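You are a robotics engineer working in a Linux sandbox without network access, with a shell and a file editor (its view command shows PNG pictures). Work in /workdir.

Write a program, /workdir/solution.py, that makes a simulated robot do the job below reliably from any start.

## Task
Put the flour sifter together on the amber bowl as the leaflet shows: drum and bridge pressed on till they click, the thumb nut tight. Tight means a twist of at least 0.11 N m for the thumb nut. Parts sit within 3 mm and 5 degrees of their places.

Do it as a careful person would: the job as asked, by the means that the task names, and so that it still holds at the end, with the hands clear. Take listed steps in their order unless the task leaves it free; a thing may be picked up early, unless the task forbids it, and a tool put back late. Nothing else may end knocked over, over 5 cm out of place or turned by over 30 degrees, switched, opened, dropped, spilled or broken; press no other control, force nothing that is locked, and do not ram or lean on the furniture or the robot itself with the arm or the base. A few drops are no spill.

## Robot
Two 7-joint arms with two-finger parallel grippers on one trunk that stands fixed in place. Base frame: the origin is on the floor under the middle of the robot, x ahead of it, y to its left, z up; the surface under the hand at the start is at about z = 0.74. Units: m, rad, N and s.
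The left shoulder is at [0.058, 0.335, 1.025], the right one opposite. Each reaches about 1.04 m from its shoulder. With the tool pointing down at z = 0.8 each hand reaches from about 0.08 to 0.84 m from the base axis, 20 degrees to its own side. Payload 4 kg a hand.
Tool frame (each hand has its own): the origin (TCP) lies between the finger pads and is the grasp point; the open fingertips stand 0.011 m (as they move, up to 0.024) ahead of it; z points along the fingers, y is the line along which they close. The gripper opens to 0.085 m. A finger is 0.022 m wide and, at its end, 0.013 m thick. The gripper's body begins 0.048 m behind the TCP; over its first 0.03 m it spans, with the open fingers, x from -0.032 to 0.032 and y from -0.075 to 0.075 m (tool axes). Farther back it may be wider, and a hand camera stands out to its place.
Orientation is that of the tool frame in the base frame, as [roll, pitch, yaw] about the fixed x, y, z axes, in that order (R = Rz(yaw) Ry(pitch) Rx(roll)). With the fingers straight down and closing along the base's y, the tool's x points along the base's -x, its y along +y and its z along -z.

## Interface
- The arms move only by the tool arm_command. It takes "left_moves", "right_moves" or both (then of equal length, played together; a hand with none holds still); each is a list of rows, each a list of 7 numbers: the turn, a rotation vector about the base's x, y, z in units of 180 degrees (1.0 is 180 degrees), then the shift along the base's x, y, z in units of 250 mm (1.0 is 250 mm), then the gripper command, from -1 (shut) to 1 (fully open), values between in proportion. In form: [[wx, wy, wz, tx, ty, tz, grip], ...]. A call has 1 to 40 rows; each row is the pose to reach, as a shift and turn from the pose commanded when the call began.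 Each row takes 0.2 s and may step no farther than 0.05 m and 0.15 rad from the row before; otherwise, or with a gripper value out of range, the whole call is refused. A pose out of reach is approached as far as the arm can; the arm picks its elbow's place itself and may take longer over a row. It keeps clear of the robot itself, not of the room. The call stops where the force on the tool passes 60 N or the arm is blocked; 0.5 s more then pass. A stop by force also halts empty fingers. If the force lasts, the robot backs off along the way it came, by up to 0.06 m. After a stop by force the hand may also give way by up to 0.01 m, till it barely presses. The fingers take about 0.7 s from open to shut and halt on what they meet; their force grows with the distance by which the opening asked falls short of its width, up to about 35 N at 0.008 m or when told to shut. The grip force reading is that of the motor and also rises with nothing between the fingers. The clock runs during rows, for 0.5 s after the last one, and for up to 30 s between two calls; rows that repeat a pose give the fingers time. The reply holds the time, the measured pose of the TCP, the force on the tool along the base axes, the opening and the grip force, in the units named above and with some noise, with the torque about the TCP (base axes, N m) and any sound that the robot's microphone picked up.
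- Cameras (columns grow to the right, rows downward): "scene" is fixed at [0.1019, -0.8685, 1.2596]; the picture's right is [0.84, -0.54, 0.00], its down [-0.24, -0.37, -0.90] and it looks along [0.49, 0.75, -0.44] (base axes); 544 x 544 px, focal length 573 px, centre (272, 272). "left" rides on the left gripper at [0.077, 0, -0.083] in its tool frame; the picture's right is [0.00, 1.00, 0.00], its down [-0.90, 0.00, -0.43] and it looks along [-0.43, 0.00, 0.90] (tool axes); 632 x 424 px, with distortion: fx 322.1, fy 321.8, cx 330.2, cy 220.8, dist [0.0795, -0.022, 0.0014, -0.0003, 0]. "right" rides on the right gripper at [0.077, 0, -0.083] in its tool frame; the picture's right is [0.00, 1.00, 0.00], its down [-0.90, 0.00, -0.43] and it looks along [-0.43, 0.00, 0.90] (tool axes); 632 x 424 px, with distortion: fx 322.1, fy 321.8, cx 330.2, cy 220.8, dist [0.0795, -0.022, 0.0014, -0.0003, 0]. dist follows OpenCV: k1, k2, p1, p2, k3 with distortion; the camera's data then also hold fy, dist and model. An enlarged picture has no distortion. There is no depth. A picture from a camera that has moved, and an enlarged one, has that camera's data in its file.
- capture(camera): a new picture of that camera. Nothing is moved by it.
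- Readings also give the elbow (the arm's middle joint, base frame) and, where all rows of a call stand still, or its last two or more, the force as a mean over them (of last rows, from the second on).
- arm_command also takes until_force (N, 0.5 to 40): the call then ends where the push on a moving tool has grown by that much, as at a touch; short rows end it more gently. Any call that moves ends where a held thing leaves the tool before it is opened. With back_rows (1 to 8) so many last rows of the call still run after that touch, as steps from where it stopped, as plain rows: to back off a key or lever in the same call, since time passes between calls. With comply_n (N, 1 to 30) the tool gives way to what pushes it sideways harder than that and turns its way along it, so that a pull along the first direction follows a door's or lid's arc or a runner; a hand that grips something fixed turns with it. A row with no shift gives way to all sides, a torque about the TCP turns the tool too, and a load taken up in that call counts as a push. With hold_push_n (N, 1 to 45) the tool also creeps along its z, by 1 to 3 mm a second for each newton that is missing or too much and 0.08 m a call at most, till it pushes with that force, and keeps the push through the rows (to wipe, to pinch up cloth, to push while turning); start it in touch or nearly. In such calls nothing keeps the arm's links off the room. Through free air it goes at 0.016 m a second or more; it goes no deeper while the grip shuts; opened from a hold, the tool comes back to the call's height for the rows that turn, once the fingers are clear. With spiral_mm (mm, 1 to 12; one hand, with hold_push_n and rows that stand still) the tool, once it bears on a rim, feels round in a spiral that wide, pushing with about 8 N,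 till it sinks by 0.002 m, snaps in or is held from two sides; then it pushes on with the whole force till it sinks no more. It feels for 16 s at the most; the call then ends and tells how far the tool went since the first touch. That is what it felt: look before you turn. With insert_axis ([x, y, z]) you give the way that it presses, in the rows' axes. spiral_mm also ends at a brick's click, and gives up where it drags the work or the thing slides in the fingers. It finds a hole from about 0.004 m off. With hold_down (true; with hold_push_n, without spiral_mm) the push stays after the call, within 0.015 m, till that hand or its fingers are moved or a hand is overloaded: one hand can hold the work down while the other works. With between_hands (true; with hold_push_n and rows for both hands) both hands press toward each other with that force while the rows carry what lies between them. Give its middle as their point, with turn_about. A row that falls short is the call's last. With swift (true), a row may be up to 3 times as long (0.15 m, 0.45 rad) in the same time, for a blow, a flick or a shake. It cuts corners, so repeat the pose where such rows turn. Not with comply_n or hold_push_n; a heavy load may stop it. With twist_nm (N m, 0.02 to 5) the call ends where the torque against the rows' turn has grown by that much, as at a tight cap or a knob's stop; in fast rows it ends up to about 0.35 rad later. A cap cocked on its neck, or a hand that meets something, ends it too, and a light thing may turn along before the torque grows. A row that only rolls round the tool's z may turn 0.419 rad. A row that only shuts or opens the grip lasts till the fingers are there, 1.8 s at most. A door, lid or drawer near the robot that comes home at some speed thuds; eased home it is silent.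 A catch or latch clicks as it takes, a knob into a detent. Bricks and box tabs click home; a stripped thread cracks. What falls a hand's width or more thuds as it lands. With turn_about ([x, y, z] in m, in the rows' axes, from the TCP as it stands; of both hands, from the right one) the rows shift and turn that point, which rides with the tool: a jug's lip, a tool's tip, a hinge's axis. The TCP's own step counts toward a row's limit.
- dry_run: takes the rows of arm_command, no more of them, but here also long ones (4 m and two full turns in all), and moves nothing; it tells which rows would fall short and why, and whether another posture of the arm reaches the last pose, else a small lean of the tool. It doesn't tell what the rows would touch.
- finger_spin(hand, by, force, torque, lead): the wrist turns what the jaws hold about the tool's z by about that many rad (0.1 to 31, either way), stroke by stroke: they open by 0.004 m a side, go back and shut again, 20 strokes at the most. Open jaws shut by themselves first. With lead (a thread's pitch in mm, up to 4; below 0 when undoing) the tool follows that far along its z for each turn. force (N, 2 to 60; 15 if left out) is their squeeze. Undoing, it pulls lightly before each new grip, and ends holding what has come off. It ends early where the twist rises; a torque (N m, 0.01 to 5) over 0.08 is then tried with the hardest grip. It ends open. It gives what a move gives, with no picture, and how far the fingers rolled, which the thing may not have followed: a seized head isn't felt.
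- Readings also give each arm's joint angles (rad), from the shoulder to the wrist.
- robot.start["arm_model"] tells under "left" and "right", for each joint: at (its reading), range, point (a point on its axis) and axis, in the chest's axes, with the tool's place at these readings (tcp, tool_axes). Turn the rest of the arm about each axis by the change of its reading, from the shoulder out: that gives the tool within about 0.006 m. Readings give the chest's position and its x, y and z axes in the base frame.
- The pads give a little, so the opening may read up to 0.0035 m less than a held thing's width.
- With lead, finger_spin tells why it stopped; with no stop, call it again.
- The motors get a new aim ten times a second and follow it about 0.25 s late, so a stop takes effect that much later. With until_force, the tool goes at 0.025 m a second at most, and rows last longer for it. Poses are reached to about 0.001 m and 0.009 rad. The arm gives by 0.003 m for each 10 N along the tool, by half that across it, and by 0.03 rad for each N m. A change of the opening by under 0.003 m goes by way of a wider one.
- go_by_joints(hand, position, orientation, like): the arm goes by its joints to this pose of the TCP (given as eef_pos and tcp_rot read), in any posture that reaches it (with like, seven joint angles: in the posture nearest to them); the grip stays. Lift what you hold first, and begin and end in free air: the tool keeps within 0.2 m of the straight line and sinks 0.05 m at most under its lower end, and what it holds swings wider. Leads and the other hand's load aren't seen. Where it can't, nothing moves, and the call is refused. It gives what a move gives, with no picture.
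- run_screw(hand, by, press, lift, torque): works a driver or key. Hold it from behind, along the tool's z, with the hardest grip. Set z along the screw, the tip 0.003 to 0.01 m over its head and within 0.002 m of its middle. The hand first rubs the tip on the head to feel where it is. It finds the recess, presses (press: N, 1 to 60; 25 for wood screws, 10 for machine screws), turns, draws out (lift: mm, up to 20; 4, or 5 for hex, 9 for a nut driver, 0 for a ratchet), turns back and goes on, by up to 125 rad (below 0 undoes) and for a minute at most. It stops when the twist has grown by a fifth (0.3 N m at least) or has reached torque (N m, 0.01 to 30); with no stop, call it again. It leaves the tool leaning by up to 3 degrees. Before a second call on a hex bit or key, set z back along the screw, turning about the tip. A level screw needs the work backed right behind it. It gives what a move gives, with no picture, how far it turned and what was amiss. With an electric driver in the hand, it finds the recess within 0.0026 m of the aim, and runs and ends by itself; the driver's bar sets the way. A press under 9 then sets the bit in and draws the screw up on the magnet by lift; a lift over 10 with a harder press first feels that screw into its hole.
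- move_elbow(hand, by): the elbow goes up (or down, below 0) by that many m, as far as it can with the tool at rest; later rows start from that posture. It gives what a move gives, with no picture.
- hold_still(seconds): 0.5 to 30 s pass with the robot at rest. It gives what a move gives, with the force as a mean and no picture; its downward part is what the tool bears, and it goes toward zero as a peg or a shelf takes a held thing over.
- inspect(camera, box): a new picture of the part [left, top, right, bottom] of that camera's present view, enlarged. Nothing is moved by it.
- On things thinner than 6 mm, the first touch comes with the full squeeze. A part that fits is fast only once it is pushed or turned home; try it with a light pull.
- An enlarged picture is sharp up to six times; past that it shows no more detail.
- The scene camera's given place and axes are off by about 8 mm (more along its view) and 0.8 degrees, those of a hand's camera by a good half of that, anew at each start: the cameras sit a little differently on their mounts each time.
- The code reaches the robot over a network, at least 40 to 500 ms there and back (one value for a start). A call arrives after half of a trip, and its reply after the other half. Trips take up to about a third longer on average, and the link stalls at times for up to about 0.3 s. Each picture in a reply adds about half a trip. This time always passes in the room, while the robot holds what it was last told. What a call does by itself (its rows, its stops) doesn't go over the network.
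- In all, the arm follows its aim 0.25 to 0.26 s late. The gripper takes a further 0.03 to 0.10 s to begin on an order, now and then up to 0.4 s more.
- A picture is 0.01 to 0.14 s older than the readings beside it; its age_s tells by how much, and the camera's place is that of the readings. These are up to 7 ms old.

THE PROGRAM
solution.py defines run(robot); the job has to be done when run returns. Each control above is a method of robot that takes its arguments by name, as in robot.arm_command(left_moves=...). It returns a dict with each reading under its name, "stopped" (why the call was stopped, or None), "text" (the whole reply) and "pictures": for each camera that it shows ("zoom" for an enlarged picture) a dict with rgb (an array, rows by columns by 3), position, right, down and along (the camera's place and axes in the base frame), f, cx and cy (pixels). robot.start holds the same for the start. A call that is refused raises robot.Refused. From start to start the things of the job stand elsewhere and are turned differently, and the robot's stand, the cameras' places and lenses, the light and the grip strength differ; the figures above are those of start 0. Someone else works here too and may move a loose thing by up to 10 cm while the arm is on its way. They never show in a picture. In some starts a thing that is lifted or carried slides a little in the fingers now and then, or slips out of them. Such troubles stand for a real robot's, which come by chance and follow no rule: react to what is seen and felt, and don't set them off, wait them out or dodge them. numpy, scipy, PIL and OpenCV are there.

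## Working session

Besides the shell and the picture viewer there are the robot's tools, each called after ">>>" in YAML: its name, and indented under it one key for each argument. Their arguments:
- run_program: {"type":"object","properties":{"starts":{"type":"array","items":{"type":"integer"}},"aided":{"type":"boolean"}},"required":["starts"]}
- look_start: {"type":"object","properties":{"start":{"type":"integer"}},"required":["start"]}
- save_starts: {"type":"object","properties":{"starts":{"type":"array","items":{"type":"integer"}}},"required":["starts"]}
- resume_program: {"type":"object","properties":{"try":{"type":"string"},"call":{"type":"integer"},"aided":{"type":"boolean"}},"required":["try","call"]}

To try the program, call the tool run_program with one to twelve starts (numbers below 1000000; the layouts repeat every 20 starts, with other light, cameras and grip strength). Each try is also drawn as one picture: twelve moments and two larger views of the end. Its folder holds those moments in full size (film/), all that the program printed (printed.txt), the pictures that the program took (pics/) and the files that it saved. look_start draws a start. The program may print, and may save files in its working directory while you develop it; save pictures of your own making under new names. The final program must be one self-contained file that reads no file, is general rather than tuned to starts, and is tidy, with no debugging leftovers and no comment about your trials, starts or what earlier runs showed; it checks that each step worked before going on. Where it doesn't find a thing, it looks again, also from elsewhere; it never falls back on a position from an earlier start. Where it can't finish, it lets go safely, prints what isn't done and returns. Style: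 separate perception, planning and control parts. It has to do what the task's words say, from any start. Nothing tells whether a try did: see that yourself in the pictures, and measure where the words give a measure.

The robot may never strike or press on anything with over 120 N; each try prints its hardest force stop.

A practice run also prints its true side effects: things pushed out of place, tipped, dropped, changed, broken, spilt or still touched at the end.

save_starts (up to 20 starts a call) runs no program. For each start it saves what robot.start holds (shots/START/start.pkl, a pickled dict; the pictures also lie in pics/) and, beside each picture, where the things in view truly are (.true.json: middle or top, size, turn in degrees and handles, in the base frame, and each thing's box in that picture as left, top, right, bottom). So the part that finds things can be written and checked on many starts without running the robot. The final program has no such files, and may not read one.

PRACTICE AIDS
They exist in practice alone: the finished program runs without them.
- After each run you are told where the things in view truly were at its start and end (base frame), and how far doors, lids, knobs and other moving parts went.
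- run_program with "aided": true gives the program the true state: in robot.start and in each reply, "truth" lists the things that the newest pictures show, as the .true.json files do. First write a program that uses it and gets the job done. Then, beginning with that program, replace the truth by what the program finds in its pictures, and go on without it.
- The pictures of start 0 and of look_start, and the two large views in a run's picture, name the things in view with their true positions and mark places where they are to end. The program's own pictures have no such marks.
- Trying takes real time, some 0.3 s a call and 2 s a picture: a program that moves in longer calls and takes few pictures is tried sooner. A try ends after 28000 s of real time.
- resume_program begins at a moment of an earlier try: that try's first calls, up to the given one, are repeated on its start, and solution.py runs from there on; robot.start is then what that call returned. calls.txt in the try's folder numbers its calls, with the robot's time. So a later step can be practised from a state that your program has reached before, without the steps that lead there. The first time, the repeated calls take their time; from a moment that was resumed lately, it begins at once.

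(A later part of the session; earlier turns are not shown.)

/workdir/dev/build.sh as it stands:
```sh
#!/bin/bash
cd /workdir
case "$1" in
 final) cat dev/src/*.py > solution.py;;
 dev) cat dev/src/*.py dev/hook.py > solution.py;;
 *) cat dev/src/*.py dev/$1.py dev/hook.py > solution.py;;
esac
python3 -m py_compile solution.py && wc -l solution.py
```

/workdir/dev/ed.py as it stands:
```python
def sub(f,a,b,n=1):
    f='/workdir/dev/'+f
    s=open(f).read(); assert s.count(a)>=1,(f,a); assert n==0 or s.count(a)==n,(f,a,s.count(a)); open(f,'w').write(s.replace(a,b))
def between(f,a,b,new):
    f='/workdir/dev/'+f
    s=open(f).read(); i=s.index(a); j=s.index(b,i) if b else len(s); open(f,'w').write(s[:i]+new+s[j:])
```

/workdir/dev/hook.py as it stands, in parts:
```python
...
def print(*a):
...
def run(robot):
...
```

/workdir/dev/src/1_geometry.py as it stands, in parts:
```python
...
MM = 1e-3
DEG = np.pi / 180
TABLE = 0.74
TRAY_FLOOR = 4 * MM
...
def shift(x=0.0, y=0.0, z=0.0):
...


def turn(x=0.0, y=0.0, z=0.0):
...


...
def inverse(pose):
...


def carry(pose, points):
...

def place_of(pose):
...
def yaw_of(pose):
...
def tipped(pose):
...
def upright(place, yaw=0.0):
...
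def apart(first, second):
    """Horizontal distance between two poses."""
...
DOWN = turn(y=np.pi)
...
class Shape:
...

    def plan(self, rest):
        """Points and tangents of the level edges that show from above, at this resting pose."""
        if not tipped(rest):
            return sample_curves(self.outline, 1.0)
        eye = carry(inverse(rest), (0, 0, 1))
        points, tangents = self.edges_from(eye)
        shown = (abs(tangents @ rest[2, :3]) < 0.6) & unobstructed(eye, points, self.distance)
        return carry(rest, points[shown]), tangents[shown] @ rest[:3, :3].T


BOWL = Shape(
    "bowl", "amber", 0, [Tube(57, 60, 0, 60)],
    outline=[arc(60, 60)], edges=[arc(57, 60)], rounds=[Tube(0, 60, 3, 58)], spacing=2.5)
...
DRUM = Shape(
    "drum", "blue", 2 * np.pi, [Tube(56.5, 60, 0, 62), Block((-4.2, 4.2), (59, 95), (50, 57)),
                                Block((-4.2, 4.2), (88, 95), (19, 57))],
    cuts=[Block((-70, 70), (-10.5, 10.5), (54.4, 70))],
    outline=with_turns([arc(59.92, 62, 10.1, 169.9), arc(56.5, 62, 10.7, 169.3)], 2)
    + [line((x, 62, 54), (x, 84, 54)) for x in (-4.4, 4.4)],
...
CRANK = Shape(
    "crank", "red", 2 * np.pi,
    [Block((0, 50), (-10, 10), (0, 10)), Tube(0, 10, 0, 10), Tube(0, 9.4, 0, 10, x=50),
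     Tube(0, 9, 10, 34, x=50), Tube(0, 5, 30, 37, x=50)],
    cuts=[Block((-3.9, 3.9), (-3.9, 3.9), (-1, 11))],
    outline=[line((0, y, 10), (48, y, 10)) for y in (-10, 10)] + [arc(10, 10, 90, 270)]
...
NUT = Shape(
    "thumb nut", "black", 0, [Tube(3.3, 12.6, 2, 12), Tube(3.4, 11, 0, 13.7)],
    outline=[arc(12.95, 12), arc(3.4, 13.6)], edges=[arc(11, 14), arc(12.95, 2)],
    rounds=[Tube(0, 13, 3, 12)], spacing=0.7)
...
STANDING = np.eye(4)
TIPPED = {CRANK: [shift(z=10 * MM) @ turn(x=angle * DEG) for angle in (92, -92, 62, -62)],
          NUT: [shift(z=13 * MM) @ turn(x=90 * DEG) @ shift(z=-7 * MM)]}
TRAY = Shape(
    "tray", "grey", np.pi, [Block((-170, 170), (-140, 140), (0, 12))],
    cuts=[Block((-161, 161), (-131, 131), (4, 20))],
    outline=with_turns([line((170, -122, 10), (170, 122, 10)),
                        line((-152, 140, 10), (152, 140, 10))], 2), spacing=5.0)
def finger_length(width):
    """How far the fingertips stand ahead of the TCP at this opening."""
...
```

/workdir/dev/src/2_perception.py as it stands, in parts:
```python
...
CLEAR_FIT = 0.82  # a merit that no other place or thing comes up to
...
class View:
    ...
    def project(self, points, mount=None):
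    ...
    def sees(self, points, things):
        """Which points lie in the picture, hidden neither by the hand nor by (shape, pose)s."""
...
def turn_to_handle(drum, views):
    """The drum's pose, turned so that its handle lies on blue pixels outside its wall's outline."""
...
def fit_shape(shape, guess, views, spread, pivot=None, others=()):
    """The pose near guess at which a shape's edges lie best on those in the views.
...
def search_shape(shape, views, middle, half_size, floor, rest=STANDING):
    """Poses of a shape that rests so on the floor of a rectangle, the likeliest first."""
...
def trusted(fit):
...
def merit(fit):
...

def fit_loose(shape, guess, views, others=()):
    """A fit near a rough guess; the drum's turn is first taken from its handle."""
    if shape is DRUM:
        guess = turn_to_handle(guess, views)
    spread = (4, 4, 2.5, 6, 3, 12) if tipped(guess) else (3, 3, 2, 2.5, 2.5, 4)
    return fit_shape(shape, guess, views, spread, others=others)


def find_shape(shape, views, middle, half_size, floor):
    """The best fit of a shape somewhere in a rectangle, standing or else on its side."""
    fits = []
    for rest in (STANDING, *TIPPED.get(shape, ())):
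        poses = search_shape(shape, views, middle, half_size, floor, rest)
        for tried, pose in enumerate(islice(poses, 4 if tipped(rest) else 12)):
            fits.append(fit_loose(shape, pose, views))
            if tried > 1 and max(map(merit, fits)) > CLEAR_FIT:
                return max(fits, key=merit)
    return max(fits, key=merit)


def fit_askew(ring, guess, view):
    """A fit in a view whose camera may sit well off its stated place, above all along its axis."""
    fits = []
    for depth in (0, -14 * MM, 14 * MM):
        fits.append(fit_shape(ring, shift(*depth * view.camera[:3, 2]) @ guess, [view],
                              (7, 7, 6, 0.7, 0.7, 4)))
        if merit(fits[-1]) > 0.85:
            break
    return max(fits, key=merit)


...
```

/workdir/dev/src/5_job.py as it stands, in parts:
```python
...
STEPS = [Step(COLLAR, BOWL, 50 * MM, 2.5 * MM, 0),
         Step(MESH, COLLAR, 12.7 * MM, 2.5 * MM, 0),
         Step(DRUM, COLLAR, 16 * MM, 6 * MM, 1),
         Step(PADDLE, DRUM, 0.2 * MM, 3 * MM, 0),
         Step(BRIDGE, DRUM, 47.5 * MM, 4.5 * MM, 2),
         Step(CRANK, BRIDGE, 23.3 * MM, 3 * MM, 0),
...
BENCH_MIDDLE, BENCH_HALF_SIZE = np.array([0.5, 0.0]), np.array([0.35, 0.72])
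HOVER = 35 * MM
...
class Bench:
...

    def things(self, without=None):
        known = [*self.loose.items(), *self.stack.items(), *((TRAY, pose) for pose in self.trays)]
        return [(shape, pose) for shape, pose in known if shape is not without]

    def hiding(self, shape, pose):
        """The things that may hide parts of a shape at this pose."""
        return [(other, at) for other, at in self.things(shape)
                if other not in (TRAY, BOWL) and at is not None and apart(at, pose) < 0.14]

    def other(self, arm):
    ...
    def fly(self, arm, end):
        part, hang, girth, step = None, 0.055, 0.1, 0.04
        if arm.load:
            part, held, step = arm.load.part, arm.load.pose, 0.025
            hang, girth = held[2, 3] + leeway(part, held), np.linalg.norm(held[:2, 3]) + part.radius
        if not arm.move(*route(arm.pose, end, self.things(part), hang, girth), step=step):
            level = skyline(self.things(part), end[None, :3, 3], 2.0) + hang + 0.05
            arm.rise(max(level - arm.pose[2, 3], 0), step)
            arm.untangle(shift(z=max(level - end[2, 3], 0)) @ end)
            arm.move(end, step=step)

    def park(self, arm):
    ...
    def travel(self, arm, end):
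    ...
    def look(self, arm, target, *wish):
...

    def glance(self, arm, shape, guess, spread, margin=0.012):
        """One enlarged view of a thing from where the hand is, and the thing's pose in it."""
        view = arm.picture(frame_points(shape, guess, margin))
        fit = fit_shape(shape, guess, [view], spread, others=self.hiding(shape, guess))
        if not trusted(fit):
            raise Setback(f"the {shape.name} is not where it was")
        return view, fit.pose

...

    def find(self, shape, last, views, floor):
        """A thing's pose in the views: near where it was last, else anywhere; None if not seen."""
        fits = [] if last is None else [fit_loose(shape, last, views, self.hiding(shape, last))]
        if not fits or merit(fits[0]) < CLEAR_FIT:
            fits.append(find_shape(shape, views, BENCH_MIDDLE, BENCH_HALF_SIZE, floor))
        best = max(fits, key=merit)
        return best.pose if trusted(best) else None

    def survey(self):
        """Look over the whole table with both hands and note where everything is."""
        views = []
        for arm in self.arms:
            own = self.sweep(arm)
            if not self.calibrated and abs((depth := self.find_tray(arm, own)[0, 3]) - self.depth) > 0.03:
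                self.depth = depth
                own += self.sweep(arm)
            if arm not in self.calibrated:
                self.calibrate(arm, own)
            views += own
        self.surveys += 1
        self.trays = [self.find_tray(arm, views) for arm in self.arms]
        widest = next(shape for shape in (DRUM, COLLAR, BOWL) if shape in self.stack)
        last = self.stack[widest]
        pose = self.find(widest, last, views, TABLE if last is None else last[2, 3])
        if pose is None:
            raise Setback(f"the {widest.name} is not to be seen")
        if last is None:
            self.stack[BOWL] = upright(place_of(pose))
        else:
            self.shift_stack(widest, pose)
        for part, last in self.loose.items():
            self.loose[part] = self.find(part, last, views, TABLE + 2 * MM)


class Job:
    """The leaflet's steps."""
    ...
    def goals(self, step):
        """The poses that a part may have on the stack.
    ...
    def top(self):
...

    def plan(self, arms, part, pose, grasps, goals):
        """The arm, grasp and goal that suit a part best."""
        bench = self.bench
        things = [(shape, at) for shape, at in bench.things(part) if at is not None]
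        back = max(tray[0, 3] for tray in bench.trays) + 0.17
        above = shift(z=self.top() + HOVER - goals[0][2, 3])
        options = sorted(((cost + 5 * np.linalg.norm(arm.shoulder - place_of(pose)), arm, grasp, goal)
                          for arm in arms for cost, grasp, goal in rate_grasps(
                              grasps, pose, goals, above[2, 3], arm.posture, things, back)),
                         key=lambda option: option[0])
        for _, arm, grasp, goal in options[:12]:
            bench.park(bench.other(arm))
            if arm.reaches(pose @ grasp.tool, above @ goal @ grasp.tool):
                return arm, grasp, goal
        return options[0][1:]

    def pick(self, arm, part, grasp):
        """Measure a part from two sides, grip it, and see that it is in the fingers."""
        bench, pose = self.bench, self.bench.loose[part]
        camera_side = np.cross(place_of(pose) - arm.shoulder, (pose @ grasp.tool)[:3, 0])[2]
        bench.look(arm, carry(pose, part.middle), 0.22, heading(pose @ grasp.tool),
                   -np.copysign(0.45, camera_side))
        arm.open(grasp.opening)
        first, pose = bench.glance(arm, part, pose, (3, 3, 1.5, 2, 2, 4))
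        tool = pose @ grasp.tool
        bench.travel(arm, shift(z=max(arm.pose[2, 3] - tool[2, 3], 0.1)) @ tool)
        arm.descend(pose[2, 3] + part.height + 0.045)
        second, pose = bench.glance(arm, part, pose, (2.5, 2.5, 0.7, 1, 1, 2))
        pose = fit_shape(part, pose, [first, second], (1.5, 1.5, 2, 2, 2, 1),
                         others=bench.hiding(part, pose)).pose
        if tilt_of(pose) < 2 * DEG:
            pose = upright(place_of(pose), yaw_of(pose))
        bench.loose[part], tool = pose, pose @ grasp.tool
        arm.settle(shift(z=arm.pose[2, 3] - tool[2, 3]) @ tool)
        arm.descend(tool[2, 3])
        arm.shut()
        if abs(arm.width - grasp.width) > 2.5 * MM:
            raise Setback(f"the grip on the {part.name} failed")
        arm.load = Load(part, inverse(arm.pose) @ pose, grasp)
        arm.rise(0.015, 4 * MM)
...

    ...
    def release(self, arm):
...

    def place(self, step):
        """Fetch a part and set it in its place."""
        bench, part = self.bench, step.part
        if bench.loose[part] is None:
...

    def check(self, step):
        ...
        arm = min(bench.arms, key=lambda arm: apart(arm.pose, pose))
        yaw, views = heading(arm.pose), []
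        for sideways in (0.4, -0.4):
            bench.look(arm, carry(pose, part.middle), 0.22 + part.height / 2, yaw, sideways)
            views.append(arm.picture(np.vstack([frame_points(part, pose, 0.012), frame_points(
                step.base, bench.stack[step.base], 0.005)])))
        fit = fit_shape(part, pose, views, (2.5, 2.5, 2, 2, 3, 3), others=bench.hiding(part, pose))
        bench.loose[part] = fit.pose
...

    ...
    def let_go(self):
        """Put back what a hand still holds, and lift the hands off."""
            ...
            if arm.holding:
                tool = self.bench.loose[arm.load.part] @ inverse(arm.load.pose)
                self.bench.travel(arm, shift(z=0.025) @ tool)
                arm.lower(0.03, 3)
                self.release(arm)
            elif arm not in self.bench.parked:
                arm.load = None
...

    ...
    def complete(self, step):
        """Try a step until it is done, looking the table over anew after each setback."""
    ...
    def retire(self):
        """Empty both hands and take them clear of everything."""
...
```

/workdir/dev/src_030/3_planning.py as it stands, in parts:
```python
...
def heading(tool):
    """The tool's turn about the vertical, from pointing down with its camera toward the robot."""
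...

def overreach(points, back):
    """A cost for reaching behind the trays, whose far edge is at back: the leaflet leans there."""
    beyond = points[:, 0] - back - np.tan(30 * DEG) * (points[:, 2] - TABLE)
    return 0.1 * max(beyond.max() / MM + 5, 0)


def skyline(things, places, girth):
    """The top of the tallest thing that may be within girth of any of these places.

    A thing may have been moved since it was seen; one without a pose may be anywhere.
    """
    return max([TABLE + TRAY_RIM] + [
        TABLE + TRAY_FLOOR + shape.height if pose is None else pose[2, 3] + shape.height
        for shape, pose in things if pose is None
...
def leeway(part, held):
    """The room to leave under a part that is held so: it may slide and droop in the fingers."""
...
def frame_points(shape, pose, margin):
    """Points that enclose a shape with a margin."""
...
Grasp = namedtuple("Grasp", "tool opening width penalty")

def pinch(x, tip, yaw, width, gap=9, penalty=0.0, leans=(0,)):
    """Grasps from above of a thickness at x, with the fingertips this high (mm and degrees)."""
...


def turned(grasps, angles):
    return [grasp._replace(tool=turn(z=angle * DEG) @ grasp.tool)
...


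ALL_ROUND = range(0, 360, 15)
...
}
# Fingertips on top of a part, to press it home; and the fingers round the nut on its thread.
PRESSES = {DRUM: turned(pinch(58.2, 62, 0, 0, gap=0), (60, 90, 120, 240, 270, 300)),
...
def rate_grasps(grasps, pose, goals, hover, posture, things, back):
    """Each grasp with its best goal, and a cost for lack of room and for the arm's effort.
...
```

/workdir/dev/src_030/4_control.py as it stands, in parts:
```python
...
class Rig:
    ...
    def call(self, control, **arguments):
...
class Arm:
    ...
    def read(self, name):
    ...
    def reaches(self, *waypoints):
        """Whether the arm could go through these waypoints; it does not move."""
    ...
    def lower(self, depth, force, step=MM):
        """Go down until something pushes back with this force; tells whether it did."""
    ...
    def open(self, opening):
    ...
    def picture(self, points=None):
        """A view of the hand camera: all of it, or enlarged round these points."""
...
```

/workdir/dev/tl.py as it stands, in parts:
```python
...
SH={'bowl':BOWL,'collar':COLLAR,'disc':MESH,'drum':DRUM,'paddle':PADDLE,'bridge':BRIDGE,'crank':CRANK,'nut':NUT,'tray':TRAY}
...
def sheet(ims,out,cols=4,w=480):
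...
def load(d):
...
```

```bash
cd /workdir/dev; grep -H DROP ../runs/031*/out.txt | grep -E "nut|crank" | sed 's/.*runs.//' | cut -c1-130; ls ../runs/031*402; head -5 ../runs/031*402/calls.txt | cut -c1-200
cat > t_nut.py <<'E'
exec(open('/workdir/dev/tl.py').read())
ims=[]
for d in [x for a in sys.argv[1:] for x in sorted(glob.glob('/workdir/runs/'+a))]:
    V,L=load(d)
    l=[l for l in L if len(l['views'])>7][-1]
    views=[V[k] for k in l['views']]
    T={t['name'].split()[-1]:t for t in views[-1].truth.values()}
    t=T['nut']
    if t['tilt'] in (0,): continue
    c=np.array(t['centre']); print(d[-3:],t['centre'],t['tilt'],t['yaw'],t['size']); k=0
    for v in views:
        p=v.project(c).astype(int)
        if v.sees(c[None],[])[0] and k<4:
            k+=1; im=cv2.copyMakeBorder(v.rgb,100,100,100,100,0)[p[1]+70:p[1]+130,p[0]+55:p[0]+145]; ims.append(cv2.resize(im,(300,200),interpolation=cv2.INTER_CUBIC))
    while len(ims)%4: ims.append(ims[0]*0)
sheet(ims,'/workdir/pics/m.png',4,300)
E
python3 t_nut.py '031*' '030*325'
```

```text
031_start400/out.txt:>> DROP crank 3 tilt 62 moved 15 z 0.761 call 100
031_start402/out.txt:>> DROP thumb nut 4 tilt 90 moved 5 z 0.757 call 100
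031_start402/out.txt:>> DROP crank 5 tilt 92 moved 49 z 0.754 call 118
031_start403/out.txt:>> DROP thumb nut 5 tilt 180 moved 53 z 0.751 call 99
031_start403/out.txt:>> DROP crank 4 tilt 0 moved 15 z 0.762 call 117
031_start404/out.txt:>> DROP thumb nut 3 tilt 0 moved 2 z 0.751 call 98
031_start404/out.txt:>> DROP crank 4 tilt 0 moved 36 z 0.758 call 115
031_start406/out.txt:>> DROP thumb nut 4 tilt 0 moved 3 z 0.747 call 99
031_start406/out.txt:>> DROP crank 5 tilt 93 moved 46 z 0.755 call 118
031_start407/out.txt:>> DROP thumb nut 6 tilt 90 moved 23 z 0.753 call 89
031_start407/out.txt:>> DROP crank 6 tilt 92 moved 105 z 0.754 call 109
031_start411/out.txt:>> DROP thumb nut 5 tilt 180 moved 37 z 0.751 call 100
031_start411/out.txt:>> DROP crank 7 tilt 0 moved 41 z 0.762 call 118
031_start413/out.txt:>> DROP thumb nut 4 tilt 0 moved 482 z 0.007 call 88
031_start413/out.txt:>> DROP crank 4 tilt 0 moved 54 z 0.758 call 105
031_start414/out.txt:>> DROP thumb nut 4 tilt 0 moved 1 z 0.747 call 88
031_start414/out.txt:>> DROP crank 6 tilt 92 moved 86 z 0.754 call 106
031_start418/out.txt:>> DROP thumb nut 7 tilt 0 moved 4 z 0.751 call 88
031_start418/out.txt:>> DROP crank 7 tilt 9 moved 16 z 0.767 call 105
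calls.txt
film
film.png
log.pkl
out.txt
pics
printed.txt
solution.py
1 4.9 s arm_command
2 6.0 s arm_command
3 6.4 s dry_run
4 11.9 s arm_command
5 13.3 s arm_command
402 [0.605, -0.51, 0.757] 90 -115.0 [0.026, 0.026, 0.014]
403 [0.401, -0.497, 0.751] 180 147.0 [0.026, 0.026, 0.014]
407 [0.477, -0.034, 0.753] 90 80.0 [0.026, 0.026, 0.014]
411 [0.662, -0.441, 0.751] 180 -105.0 [0.026, 0.026, 0.014]
325 [0.277, -0.139, 0.753] 90 -92.0 [0.026, 0.026, 0.014]
```

View /workdir/pics/m.png

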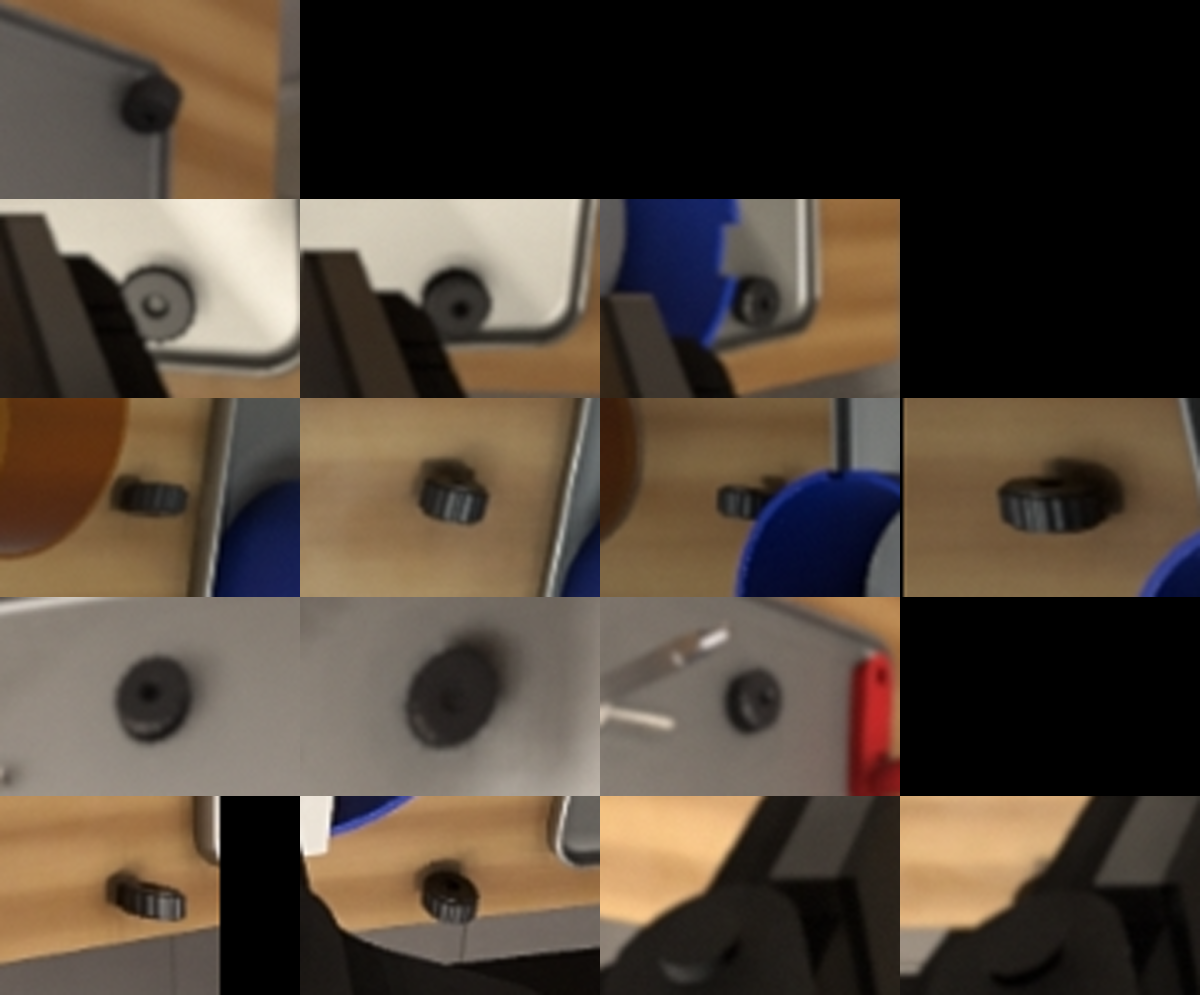

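```bash
cd /workdir/dev; grep -n "arm_model" *.py | head; ls ../shots | head -3; ./build.sh dev; sed -n 95,104p ../runs/031*411/calls.txt
```

```text
e10.py:3:    robot.start.setdefault('arm_model', {'left': {'point': [0, [0.058, 0.335, 0]]}, 'right': {'point': [0, [0.058, -0.335, 0]]}})
e8.py:3:    robot.start.setdefault('arm_model', {'left': {'point': [0, [0.058, 0.335, 0]]}, 'right': {'point': [0, [0.058, -0.335, 0]]}})
e9.py:3:    robot.start.setdefault('arm_model', {'left': {'point': [0, [0.058, 0.335, 0]]}, 'right': {'point': [0, [0.058, -0.335, 0]]}})
res.py:3:    robot.start.setdefault('arm_model', {'left': {'point': [0, [0.058, 0.335, 0]]}, 'right': {'point': [0, [0.058, -0.335, 0]]}})
0
1
10
1641 solution.py
95 176.2 s inspect
96 179.3 s arm_command
97 180.7 s arm_command
98 181.9 s arm_command
99 182.2 s capture
100 182.6 s capture
101 183.2 s dry_run
102 183.6 s dry_run
103 187.3 s arm_command
104 188.7 s arm_command
```

```bash
cd /workdir/dev; cat res.py; cat o.sh; sed -n 1,12p e10.py; python3 - <<'E'
import pickle
s=pickle.load(open('/workdir/shots/0/start.pkl','rb')); print(s.keys()); print(s['arm_model']['left']['point'])
E
```

```text
def resumed(robot):
    robot.start.setdefault('arm_model', {'left': {'point': [0, [0.058, 0.335, 0]]}, 'right': {'point': [0, [0.058, -0.335, 0]]}})
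    rig = Rig(robot)
    return rig, Arm(rig, 'left'), Arm(rig, 'right')
#!/bin/bash
# o.sh rundir [from-pattern] : short log
f=/workdir/runs/$1/out.txt
sed -n "/${2:-grasp}/,\$p" $f | sed 's/arm_co //;s/ err\[.*//;s/ q\[[^]]*\]//;s/: the force on the tool changed by as much as was asked; the commanded pose now lies on the row.s line, as far along as the tool got/ TOUCH/' | cut -c1-${3:-330}

def resumed(robot):
    robot.start.setdefault('arm_model', {'left': {'point': [0, [0.058, 0.335, 0]]}, 'right': {'point': [0, [0.058, -0.335, 0]]}})
    rig = Rig(robot)
    return rig, Arm(rig, 'left'), Arm(rig, 'right')
def run(robot):
    rig, L, R = resumed(robot)
    R.opening = 0.0
    def rep(tag):
        rig.call('capture', camera='scene')
        rig.call('hold_still', seconds=1.5)
        T = _truth
dict_keys(['stopped', 'text', 'time_s', 'left_eef_pos', 'left_tcp_rot', 'left_ft_force', 'left_torque', 'left_gripper_width', 'left_grip_force', 'left_joint angles', 'left_elbow', 'right_eef_pos', 'right_tcp_rot', 'right_ft_force', 'right_torque', 'right_gripper_width', 'right_grip_force', 'right_joint angles', 'right_elbow', 'chest position', 'chest axes', 'pictures', 'arm_model'])
[[0.06, 0.33, -0.1284], [0.0576, 0.3348, 0.0], [0.1648, 0.3948, 0.1709], [0.2715, 0.445, 0.3453], [0.4184, 0.2979, 0.3292], [0.4948, 0.2252, 0.3193], [0.4947, 0.225, 0.1518]]
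```

```bash
cd /workdir/dev; python3 - <<'E'
exec(open('ed.py').read())
sub('hook.py',"def run(robot):\n","""def run(robot):
    if 'arm_model' not in robot.start:
        robot.start['arm_model']={'left': {'point': [0, [0.0576, 0.3348, 0]]}, 'right': {'point': [0, [0.0576, -0.3348, 0]]}}
        robot.start['pictures']={s:robot.capture(camera=s)['pictures'][s] for s in ('left','right')}
""")
E
./build.sh dev
```

```text
1644 solution.py
```

>>> resume_program:
  try: "031_start411"
  call: 100
  aided: true

```text
start 411: the program ran to its end; ended at 222 s after 27 calls; force stops 0; side effects: none; picture: runs/032_start411/film.png
truly, at the start (base frame, m): amber bowl middle [0.577, -0.086, 0.77], turned 143.0 degrees; sifter collar middle [0.439, 0.273, 0.757], turned 74.0 degrees; mesh disc middle [0.636, 0.182, 0.754], turned 95.0 degrees; sifter paddle middle [0.643, -0.337, 0.79], turned -89.0 degrees; sifter crank middle [0.621, -0.524, 0.762], turned 178.0 degrees; sifter drum middle [0.48, -0.415, 0.775], turned 8.0 degrees; sifter bridge middle [0.627, 0.344, 0.755], turned -17.0 degrees; thumb nut middle [0.625, -0.439, 0.751], turned -86.0 degrees; mesh tray middle [0.544, 0.24, 0.746], turned -91.0 degrees; drum tray middle [0.542, -0.395, 0.746], turned -92.0 degrees
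truly, at the end (base frame, m): amber bowl middle [0.577, -0.086, 0.77], turned 143.0 degrees; sifter collar middle [0.439, 0.273, 0.757], turned 74.0 degrees; mesh disc middle [0.636, 0.182, 0.754], turned 95.0 degrees; sifter paddle middle [0.643, -0.337, 0.79], turned -89.0 degrees; sifter crank middle [0.621, -0.524, 0.762], turned 178.0 degrees; sifter drum middle [0.48, -0.415, 0.775], turned 8.0 degrees; sifter bridge middle [0.627, 0.344, 0.755], turned -17.0 degrees; thumb nut middle [0.622, -0.441, 0.751], turned -81.0 degrees; mesh tray middle [0.544, 0.24, 0.746], turned -91.0 degrees; drum tray middle [0.542, -0.395, 0.746], turned -92.0 degrees
CRASH KeyError('left')
```

```bash
cd /workdir; tail -20 runs/032_start411/out.txt | cut -c1-200; head -5 runs/032_start411/out.txt | cut -c1-200; tail -3 runs/032_start411/calls.txt; head -3 runs/032_start411/calls.txt
```

```text
  File "solution.py", line 1520, in complete
    self.bench.survey()
    ~~~~~~~~~~~~~~~~~^^
  File "solution.py", line 1630, in _su2
    _su(self); print('survey',{s.name[:5]:None if p is None else (place_of(p)*1e3).round().astype(int).tolist() for s,p in self.things()})
    ~~~^^^^^^
  File "solution.py", line 1234, in survey
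    self.calibrate(arm, own)
    ~~~~~~~~~~~~~~^^^^^^^^^^
  File "solution.py", line 1208, in calibrate
    close_ups.append(arm.picture(frame_points(ring, pose, 0.025)))
                     ~~~~~~~~~~~^^^^^^^^^^^^^^^^^^^^^^^^^^^^^^^^^
  File "solution.py", line 1578, in _picture
    v=_pic(self,*a,**k); _state['pic']+=1; v.id=_state['pic']; v.side=self.side; v.width=self.width; v.call=_state['n']
  File "solution.py", line 1080, in picture
    whole = self.rig.robot.start["pictures"][self.side]
            ~~~~~~~~~~~~~~~~~~~~~~~~~~~~~~~~^^^^^^^^^^^
KeyError: 'left'

>> cpu 11 MB 187
  c1 t186 arm_co r 12  p[ 369.  -560.   999.6] f[0.0, -0.4, -0.1] w85.0 q[-0.5  0.2  0.1  1.8 -0.   1.2  0.7] 
  c3 t188 arm_co l 6  p[ 437.8  466.3 1030.5] f[-0.7, 0.1, 0.4] w85.5 q[-0.8  0.1 -0.   1.9 -0.6  1.1  1. ] 
  c6 t190 arm_co l 5  p[ 544.4  363.4 1029.4] f[-0.5, -1.4, -1.1] w85.5 q[-0.   0.4  0.1  1.4 -0.1  1.2  0.1] 
  c9 t194 arm_co l 8  p[460.9 123.  999.9] f[0.0, -0.8, -0.8] w85.5 q[ 0.9  0.5  0.1  1.6  0.7  1.3 -1. ] 
  c12 t197 arm_co l 8  p[ 553.8   91.7 1051.5] f[0.7, -1.1, 0.6] w85.5 q[ 0.3  0.5 -0.1  1.2 -0.1  1.3 -0.4] 
125 212.5 s capture
126 219.9 s dry_run
127 222.3 s arm_command
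1 4.9 s arm_command
2 6.1 s arm_command
3 6.2 s dry_run
```

```bash
cd /workdir/dev; python3 - <<'E'
exec(open('ed.py').read())
sub('hook.py',"""    if 'arm_model' not in robot.start:
        robot.start['arm_model']={'left': {'point': [0, [0.0576, 0.3348, 0]]}, 'right': {'point': [0, [0.0576, -0.3348, 0]]}}
""","""    robot.start.setdefault('arm_model',{'left': {'point': [0, [0.0576, 0.3348, 0]]}, 'right': {'point': [0, [0.0576, -0.3348, 0]]}})
    if not {'left','right'}<=set(robot.start.get('pictures') or ()):
""")
E
cat > t_nut2.py <<'E'
exec(open('/workdir/dev/tl.py').read())
for d in [x for a in sys.argv[1:] for x in sorted(glob.glob('/workdir/runs/'+a))]:
    V,L=load(d)
    l=[l for l in L if len(l['views'])>7][-1]
    views=[V[k] for k in l['views']]
    t={t['name'].split()[-1]:t for t in views[-1].truth.values()}['nut']
    if t['tilt']!=90: continue
    c=np.array(t['centre']); print(d[-3:],c,t['yaw'])
    for rest in (STANDING,*TIPPED[NUT]):
        C=list(islice(search_shape(NUT,views,np.array([.5,0]),np.array([.35,.72]),TABLE+.002,rest),60))
        e=[np.linalg.norm(carry(p,(0,0,.007))[:2]-c[:2]) for p in C]
        i=next((i for i,x in enumerate(e) if x<.015),-1); print('  rank',i,round(e[i]*1e3),round(yaw_of(C[i])/DEG))
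    for yaw in range(0,180,15):
        f=fit_loose(NUT,upright((*c[:2],TABLE+.002),yaw*DEG)@TIPPED[NUT][0],views); print('   ',yaw,round(yaw_of(f.pose)/DEG),f'{f.support:.2f} {f.colour:.2f}',((carry(f.pose,(0,0,.007))-c)*1e3).round(),end='')
    print()
E
python3 t_nut2.py '031*402' '031*407' '030*325'
```

```text
402 [ 0.6  -0.51  0.76] -115.0
  rank 0 7 0
  rank 0 6 69
    0 -3 0.87 0.78 [-0. -2. -2.]    15 12 0.73 0.77 [ 1. -1. -2.]    30 34 0.79 0.75 [-1. -2. -2.]    45 51 0.85 0.78 [-1. -1. -2.]    60 68 0.87 0.78 [-1. -1. -2.]    75 74 0.86 0.79 [-0. -1. -2.]    90 78 0.83 0.80 [-0. -1. -2.]    105 88 0.77 0.81 [ 1. -2. -2.]    120 111 0.41 0.79 [ 4.  1. -2.]    135 149 0.64 0.83 [-1. -0. -1.]    150 156 0.69 0.84 [-0. -1. -2.]    165 165 0.69 0.86 [-0. -1. -2.]
407 [ 0.48 -0.03  0.75] 80.0
  rank 0 2 0
  rank 6 2 -102
    0 -4 0.52 0.38 [3. 2. 0.]    15 6 0.48 0.38 [2. 2. 0.]    30 39 0.44 0.28 [ 3. -3.  2.]    45 43 0.45 0.42 [-4.  4.  4.]    60 76 0.67 0.45 [-1.  0.  1.]    75 79 0.68 0.45 [-1. -0.  1.]    90 81 0.67 0.45 [-1. -0.  1.]    105 86 0.62 0.45 [-1. -0.  2.]    120 122 0.46 0.32 [3. 2. 0.]    135 142 0.47 0.31 [ 4.  3. -1.]    150 157 0.54 0.35 [ 3.  2. -0.]    165 165 0.54 0.36 [ 3.  2. -0.]
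325 [ 0.28 -0.14  0.75] -92.0
  rank 5 1 0
  rank 16 5 74
    0 -8 0.36 0.55 [-3. -2.  2.]    15 7 0.41 0.51 [-4. -4.  1.]    30 36 0.40 0.55 [-3.  3.  1.]    45 50 0.41 0.50 [-2.  2.  0.]    60 69 0.42 0.44 [3. 2. 1.]    75 82 0.52 0.45 [ 0.  1. -0.]    90 91 0.55 0.46 [-0.  1. -1.]    105 98 0.55 0.46 [-0.  1. -1.]    120 124 0.47 0.33 [ 5.  4. -1.]    135 136 0.50 0.36 [ 4.  4. -1.]    150 149 0.45 0.42 [ 3.  2. -0.]    165 170 0.46 0.40 [4. 5. 0.]
```

```bash
cd /workdir/dev; cat > t_tip2.py <<'E'
exec(open('/workdir/dev/tl.py').read())
for d in [x for a in sys.argv[1:] for x in sorted(glob.glob('/workdir/runs/'+a))]:
    V,L=load(d)
    l=[l for l in L if len(l['views'])>7][-1]
    views=[V[k] for k in l['views']]
    T={t['name'].split()[-1]:t for t in views[-1].truth.values()}
    for n in ['crank','nut']:
        S=SH[n]; c=np.array(T[n]['centre'])
        if T[n]['tilt'] in (0,180): continue
        fits=[fit_loose(S,p,views) for p in islice(search_shape(S,views,np.array([.5,0]),np.array([.35,.72]),TABLE+.002),12)]
        print(d[-3:],n,T[n]['tilt'],' '.join(f"{merit(f)*100:.0f}"+(f"(e{e*1e3:.0f})" if (e:=np.linalg.norm(carry(f.pose,S.middle)[:2]-c[:2]))<S.radius else '') for f in fits),flush=True)
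E
python3 t_tip2.py '031*' '030*325'
```

```text
400 crank 62 60(e5) 49(e6) 13 33(e20) 48(e23) 0 12 49(e25) 2 0 0 3
402 crank 92 44(e16) 43(e17) 37(e29) 28(e29) 11 0 0 0 0 4 0 0
402 nut 90 43(e7) 73(e10) 37(e11) 73 74(e5) 36 26 74(e10) 32 25 27 23
406 crank 93 47(e12) 49(e12) 41(e27) 36(e36) 34 16 12 0 0 0 2 0
407 crank 92 41(e13) 38(e14) 29 19(e30) 0 10 23 17 0 0 19(e27) 0
407 nut 90 56(e1) 23 27 37 55(e1) 15 22 18 20 22 26 52(e3)
414 crank 92 43(e14) 43(e14) 28 33(e29) 32(e33) 0 0 0 0 1 21 0
418 crank 9 71(e5) 72(e3) 22 0 42(e25) 3(e49) 0 0 0 33 21 0
325 crank 5 31 11 26 24 21 41 0 15 0 13 0 8
325 nut 90 25 26 31 17 43 49(e2) 33 23 19 28 14 21
```

```bash
cd /workdir/dev; python3 - <<'E'
exec(open('ed.py').read())
P='src/2_perception.py'; L='src/3_planning.py'; J='src/5_job.py'; G='src/1_geometry.py'
between(P,"def fit_loose(","def fit_askew(",'''def fit_loose(shape, guess, views, others=()):
    """A fit near a rough guess; the drum's turn is first taken from its handle."""
    if shape is DRUM:
        guess = turn_to_handle(guess, views)
    return fit_shape(shape, guess, views, doubt(guess), others=others)


def find_standing(shape, views, middle, half_size, floor):
    """Fits of a standing shape at its likeliest places in a rectangle."""
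    fits = []
    for pose in islice(search_shape(shape, views, middle, half_size, floor), 12):
        fits.append(fit_loose(shape, pose, views))
        if len(fits) > 2 and max(map(merit, fits)) > CLEAR_FIT:
            break
    return fits


def find_fallen(shape, views, middle, floor):
    """The best fit of a small part near a place, whichever way it lies there."""
    poses = [pose for rest in (STANDING, *TIPPED[shape]) for pose in islice(
        search_shape(shape, views, middle, shape.radius + 0.005, floor, rest), 3)]
    return max((fit_loose(shape, pose, views) for pose in poses), key=merit)


''')
sub(P,'''def fit_loose(''','''def doubt(guess):
    """How far a rough guess at a loose thing's pose may be off, as a spread for fit_shape."""
    return (4, 4, 2.5, 6, 3, 12) if tipped(guess) else (3, 3, 2, 2.5, 2.5, 4)


def fit_loose(''')

sub(L,'''def overreach(points, back):
    """A cost for reaching behind the trays, whose far edge is at back: the leaflet leans there."""
    beyond = points[:, 0] - back - np.tan(30 * DEG) * (points[:, 2] - TABLE)
    return 0.1 * max(beyond.max() / MM + 5, 0)
''','''def overreach(points, back):
    """A cost for reaching into the table, or past the trays' back, where the leaflet leans."""
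    heights = points[:, 2] - TABLE
    beyond = points[:, 0] - back - np.tan(30 * DEG) * heights
    return 0.1 * max(beyond.max() / MM + 5, 0) + 5 * max(-heights.min() / MM, 0)


def free_spot(tray, things):
    """The place about a tray's middle that is farthest from any of the (shape, pose)s."""
    spots = [tray @ shift(x, y, TRAY_FLOOR) for x, y in product((-0.05, 0.05), repeat=2)]
    return place_of(max(spots, key=lambda spot: min(
        apart(spot, pose) - shape.radius for shape, pose in things if shape is not TRAY)))
''')
between(L,"def pinch(","def turned(",'''def pinch(x, tip, yaw, width, gap=9, penalty=0.0, leans=(0,), past=0):
    """Grasps from above of a thickness at x, with the fingertips this high (mm and degrees).

    leans: turns about the line of closing. past: how far level fingers would reach beyond x.
    """
    return [Grasp(shift(x * MM) @ turn(z=yaw * DEG)
                  @ shift(-past * np.sin(lean) * MM, 0, (tip + 11 * abs(np.sin(lean))) * MM)
                  @ turn(y=lean) @ DOWN @ shift(z=-finger_length(width * MM)),
                  (width + 2 * gap) * MM, width * MM, penalty + 7 * abs(lean))
            for lean in np.radians(leans)]


''')
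sub(L,'''# Fingertips on top''','''# These suit a part both on its side and standing.
SIDE_LEANS = -58, -48, 48, 58
SIDE_GRASPS = {
    CRANK: [grasp for yaw in (-90, 90) for grasp in pinch(50, 11.5, yaw, 18, leans=SIDE_LEANS)],
    NUT: turned(pinch(0, 2, 90, 26, gap=7, leans=SIDE_LEANS, past=5), (0, 180))}
# Fingertips on top''')

sub(J,'''            hang, girth = held[2, 3] + leeway(part, held), np.linalg.norm(held[:2, 3]) + part.radius
''','''            lean = max(np.hypot(*tool[:2, 2]) for tool in (arm.pose, end))
            hang = held[2, 3] + leeway(part, held)
            girth = np.hypot(*held[:2, 3]) + part.radius + 0.15 * lean
''')
sub(J,'''    def glance(self, arm, shape, guess, spread, margin=0.012):
        """One enlarged view of a thing from where the hand is, and the thing's pose in it."""
        view = arm.picture(frame_points(shape, guess, margin))
''','''    def look_closely(self, arm, target, distance, points):
        """Enlarged views of these points round a target, from two sides."""
        yaw, views = heading(arm.pose), []
        for sideways in (0.4, -0.4):
            self.look(arm, target, distance, yaw, sideways)
            views.append(arm.picture(points))
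        return views

    def glance(self, arm, shape, guess, spread):
        """One enlarged view of a thing from where the hand is, and the thing's pose in it."""
        view = arm.picture(frame_points(shape, guess, 0.012))
''')
between(J,"    def find(self,","    def survey(",'''    def examine(self, part, guess, floor):
        """The fit of a small part in close views of a place where it may have fallen."""
        middle = carry(guess, part.middle)
        views = self.look_closely(self.arms[int(middle[1] < 0)], middle, 0.24,
                                  frame_points(part, guess, 0.035))
        return find_fallen(part, views, middle, floor)

    def find(self, shape, last, views, floor):
        """A thing's pose in the views: near where it was last, else anywhere; None if not seen."""
        fits = [] if last is None else [fit_loose(shape, last, views, self.hiding(shape, last))]
        if not fits or merit(fits[0]) < CLEAR_FIT:
            fits += find_standing(shape, views, BENCH_MIDDLE, BENCH_HALF_SIZE, floor)
        for rough in sorted(fits, key=merit, reverse=True)[:5]:
            if shape in TIPPED and max(map(merit, fits)) < CLEAR_FIT:
                fits.append(self.examine(shape, rough.pose, floor))
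        best = max(fits, key=merit)
        return best.pose if trusted(best) else None

''')
sub(J,'''    def things(self, without=None):
        known = [*self.loose.items(), *self.stack.items(), *((TRAY, pose) for pose in self.trays)]
        return [(shape, pose) for shape, pose in known if shape is not without]
''','''    def things(self, without=None):
        listed = [*self.loose.items(), *self.stack.items(), *((TRAY, pose) for pose in self.trays)]
        return [(shape, pose) for shape, pose in listed if shape is not without]

    def found(self, without):
        return [(shape, pose) for shape, pose in self.things(without) if pose is not None]
''')
sub(J,'''        return [(other, at) for other, at in self.things(shape)
                if other not in (TRAY, BOWL) and at is not None and apart(at, pose) < 0.14]''','''        return [(other, at) for other, at in self.found(shape)
                if other not in (TRAY, BOWL) and apart(at, pose) < 0.14]''')
between(J,"    def plan(self","    def pick(",'''    def plan(self, arms, part, pose, grasps, goals):
        """The arm, grasp and goal that suit a part best."""
        bench, options = self.bench, []
        back = max(tray[0, 3] for tray in bench.trays) + 0.17
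        hover = min(self.top() + HOVER - goals[0][2, 3], 0.1)
        for arm in arms:
            rated = rate_grasps(grasps, pose, goals, hover, arm.posture, bench.found(part), back)
            remote = 5 * np.linalg.norm(arm.shoulder - place_of(pose))
            options += [(cost + remote, arm, grasp, goal) for cost, grasp, goal in rated]
        options.sort(key=lambda option: option[0])
        for _, arm, grasp, goal in options[:12]:
            bench.park(bench.other(arm))
            if arm.reaches(pose @ grasp.tool, shift(z=hover) @ goal @ grasp.tool):
                return arm, grasp, goal
        return options[0][1:]

''')
sub(J,"bench.glance(arm, part, pose, (3, 3, 1.5, 2, 2, 4))","bench.glance(arm, part, pose, doubt(pose))")
sub(J,'''    def place(self, step):
''','''    def put_down(self, arm):
        """Set the held part down at its place among the loose things."""
        tool = self.bench.loose[arm.load.part] @ inverse(arm.load.pose)
        self.bench.travel(arm, shift(z=0.025) @ tool)
        arm.lower(0.03, 3)
        self.release(arm)

    def stand_up(self, part):
        """Take a part that lies on its side, and stand it on the nearer tray."""
        bench, pose = self.bench, self.bench.loose[part]
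        spot = free_spot(min(bench.trays, key=lambda tray: apart(tray, pose)), bench.found(part))
        arm, grasp, goal = self.plan(bench.arms, part, pose, SIDE_GRASPS[part],
                                     [upright(spot, yaw * DEG) for yaw in ALL_ROUND])
        self.pick(arm, part, grasp)
        bench.loose[part] = goal
        self.put_down(arm)

    def place(self, step):
''')
sub(J,'''is not to be seen")
        arm, grasp, goal = self.plan(''','''is not to be seen")
        if tipped(bench.loose[part]):
            self.stand_up(part)
        arm, grasp, goal = self.plan(''')
sub(J,'''                tool = self.bench.loose[arm.load.part] @ inverse(arm.load.pose)
                self.bench.travel(arm, shift(z=0.025) @ tool)
                arm.lower(0.03, 3)
                self.release(arm)
''','''                self.put_down(arm)
''')
sub(J,'''        yaw, views = heading(arm.pose), []
        for sideways in (0.4, -0.4):
            bench.look(arm, carry(pose, part.middle), 0.22 + part.height / 2, yaw, sideways)
            views.append(arm.picture(np.vstack([frame_points(part, pose, 0.012), frame_points(
                step.base, bench.stack[step.base], 0.005)])))
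''','''        points = np.vstack([frame_points(part, pose, 0.012),
                            frame_points(step.base, bench.stack[step.base], 0.005)])
        views = bench.look_closely(arm, carry(pose, part.middle), 0.22 + part.height / 2, points)
''')
E
cat > e14.py <<'E'

def lay(job, part, rest, rng):
    b = job.bench; pose = b.loose[part]
    tray = min(b.trays, key=lambda t: apart(t, pose))
    spot = free_spot(tray, b.found(part))
    y0 = rng.uniform(0, 360)
    arm, grasp, goal = job.plan(b.arms, part, pose, SIDE_GRASPS[part], [upright(spot, (y0 + y) * DEG) @ rest for y in (0, 30, 60)])
    job.pick(arm, part, grasp)
    b.loose[part] = goal
    job.put_down(arm)
    tell(job, arm, part, 'LAID')
def tell(job, arm, part, tag):
    job.rig.call('capture', camera='scene'); job.rig.call('capture', camera=arm.side)
    t = [t for n, t in _truth.items() if n.split()[-1] == part.name.split()[-1]][0]
    print(tag, part.name, t['centre'], 'tilt', t['tilt'], 'yaw', t['yaw'], 'call', _state['n'])
def run(robot):
    job = Job(robot); b = job.bench; b.survey()
    rng = np.random.default_rng(int(b.stack[BOWL][0, 3] * 1e5))
    for step in STEPS[:5]:
        if not job.complete(step): return
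    for part in (CRANK, NUT):
        old = b.loose[part]
        try: lay(job, part, TIPPED[part][int(rng.integers(0, 2)) * (part is CRANK)], rng)
        except Setback as e:
            print('Setback in lay', e); job.let_go()
        b.loose[part] = None
    for step in STEPS[5:]:
        if not job.complete(step): print('Not done'); break
    job.retire()
E
./build.sh e14
```

```text
1737 solution.py
```

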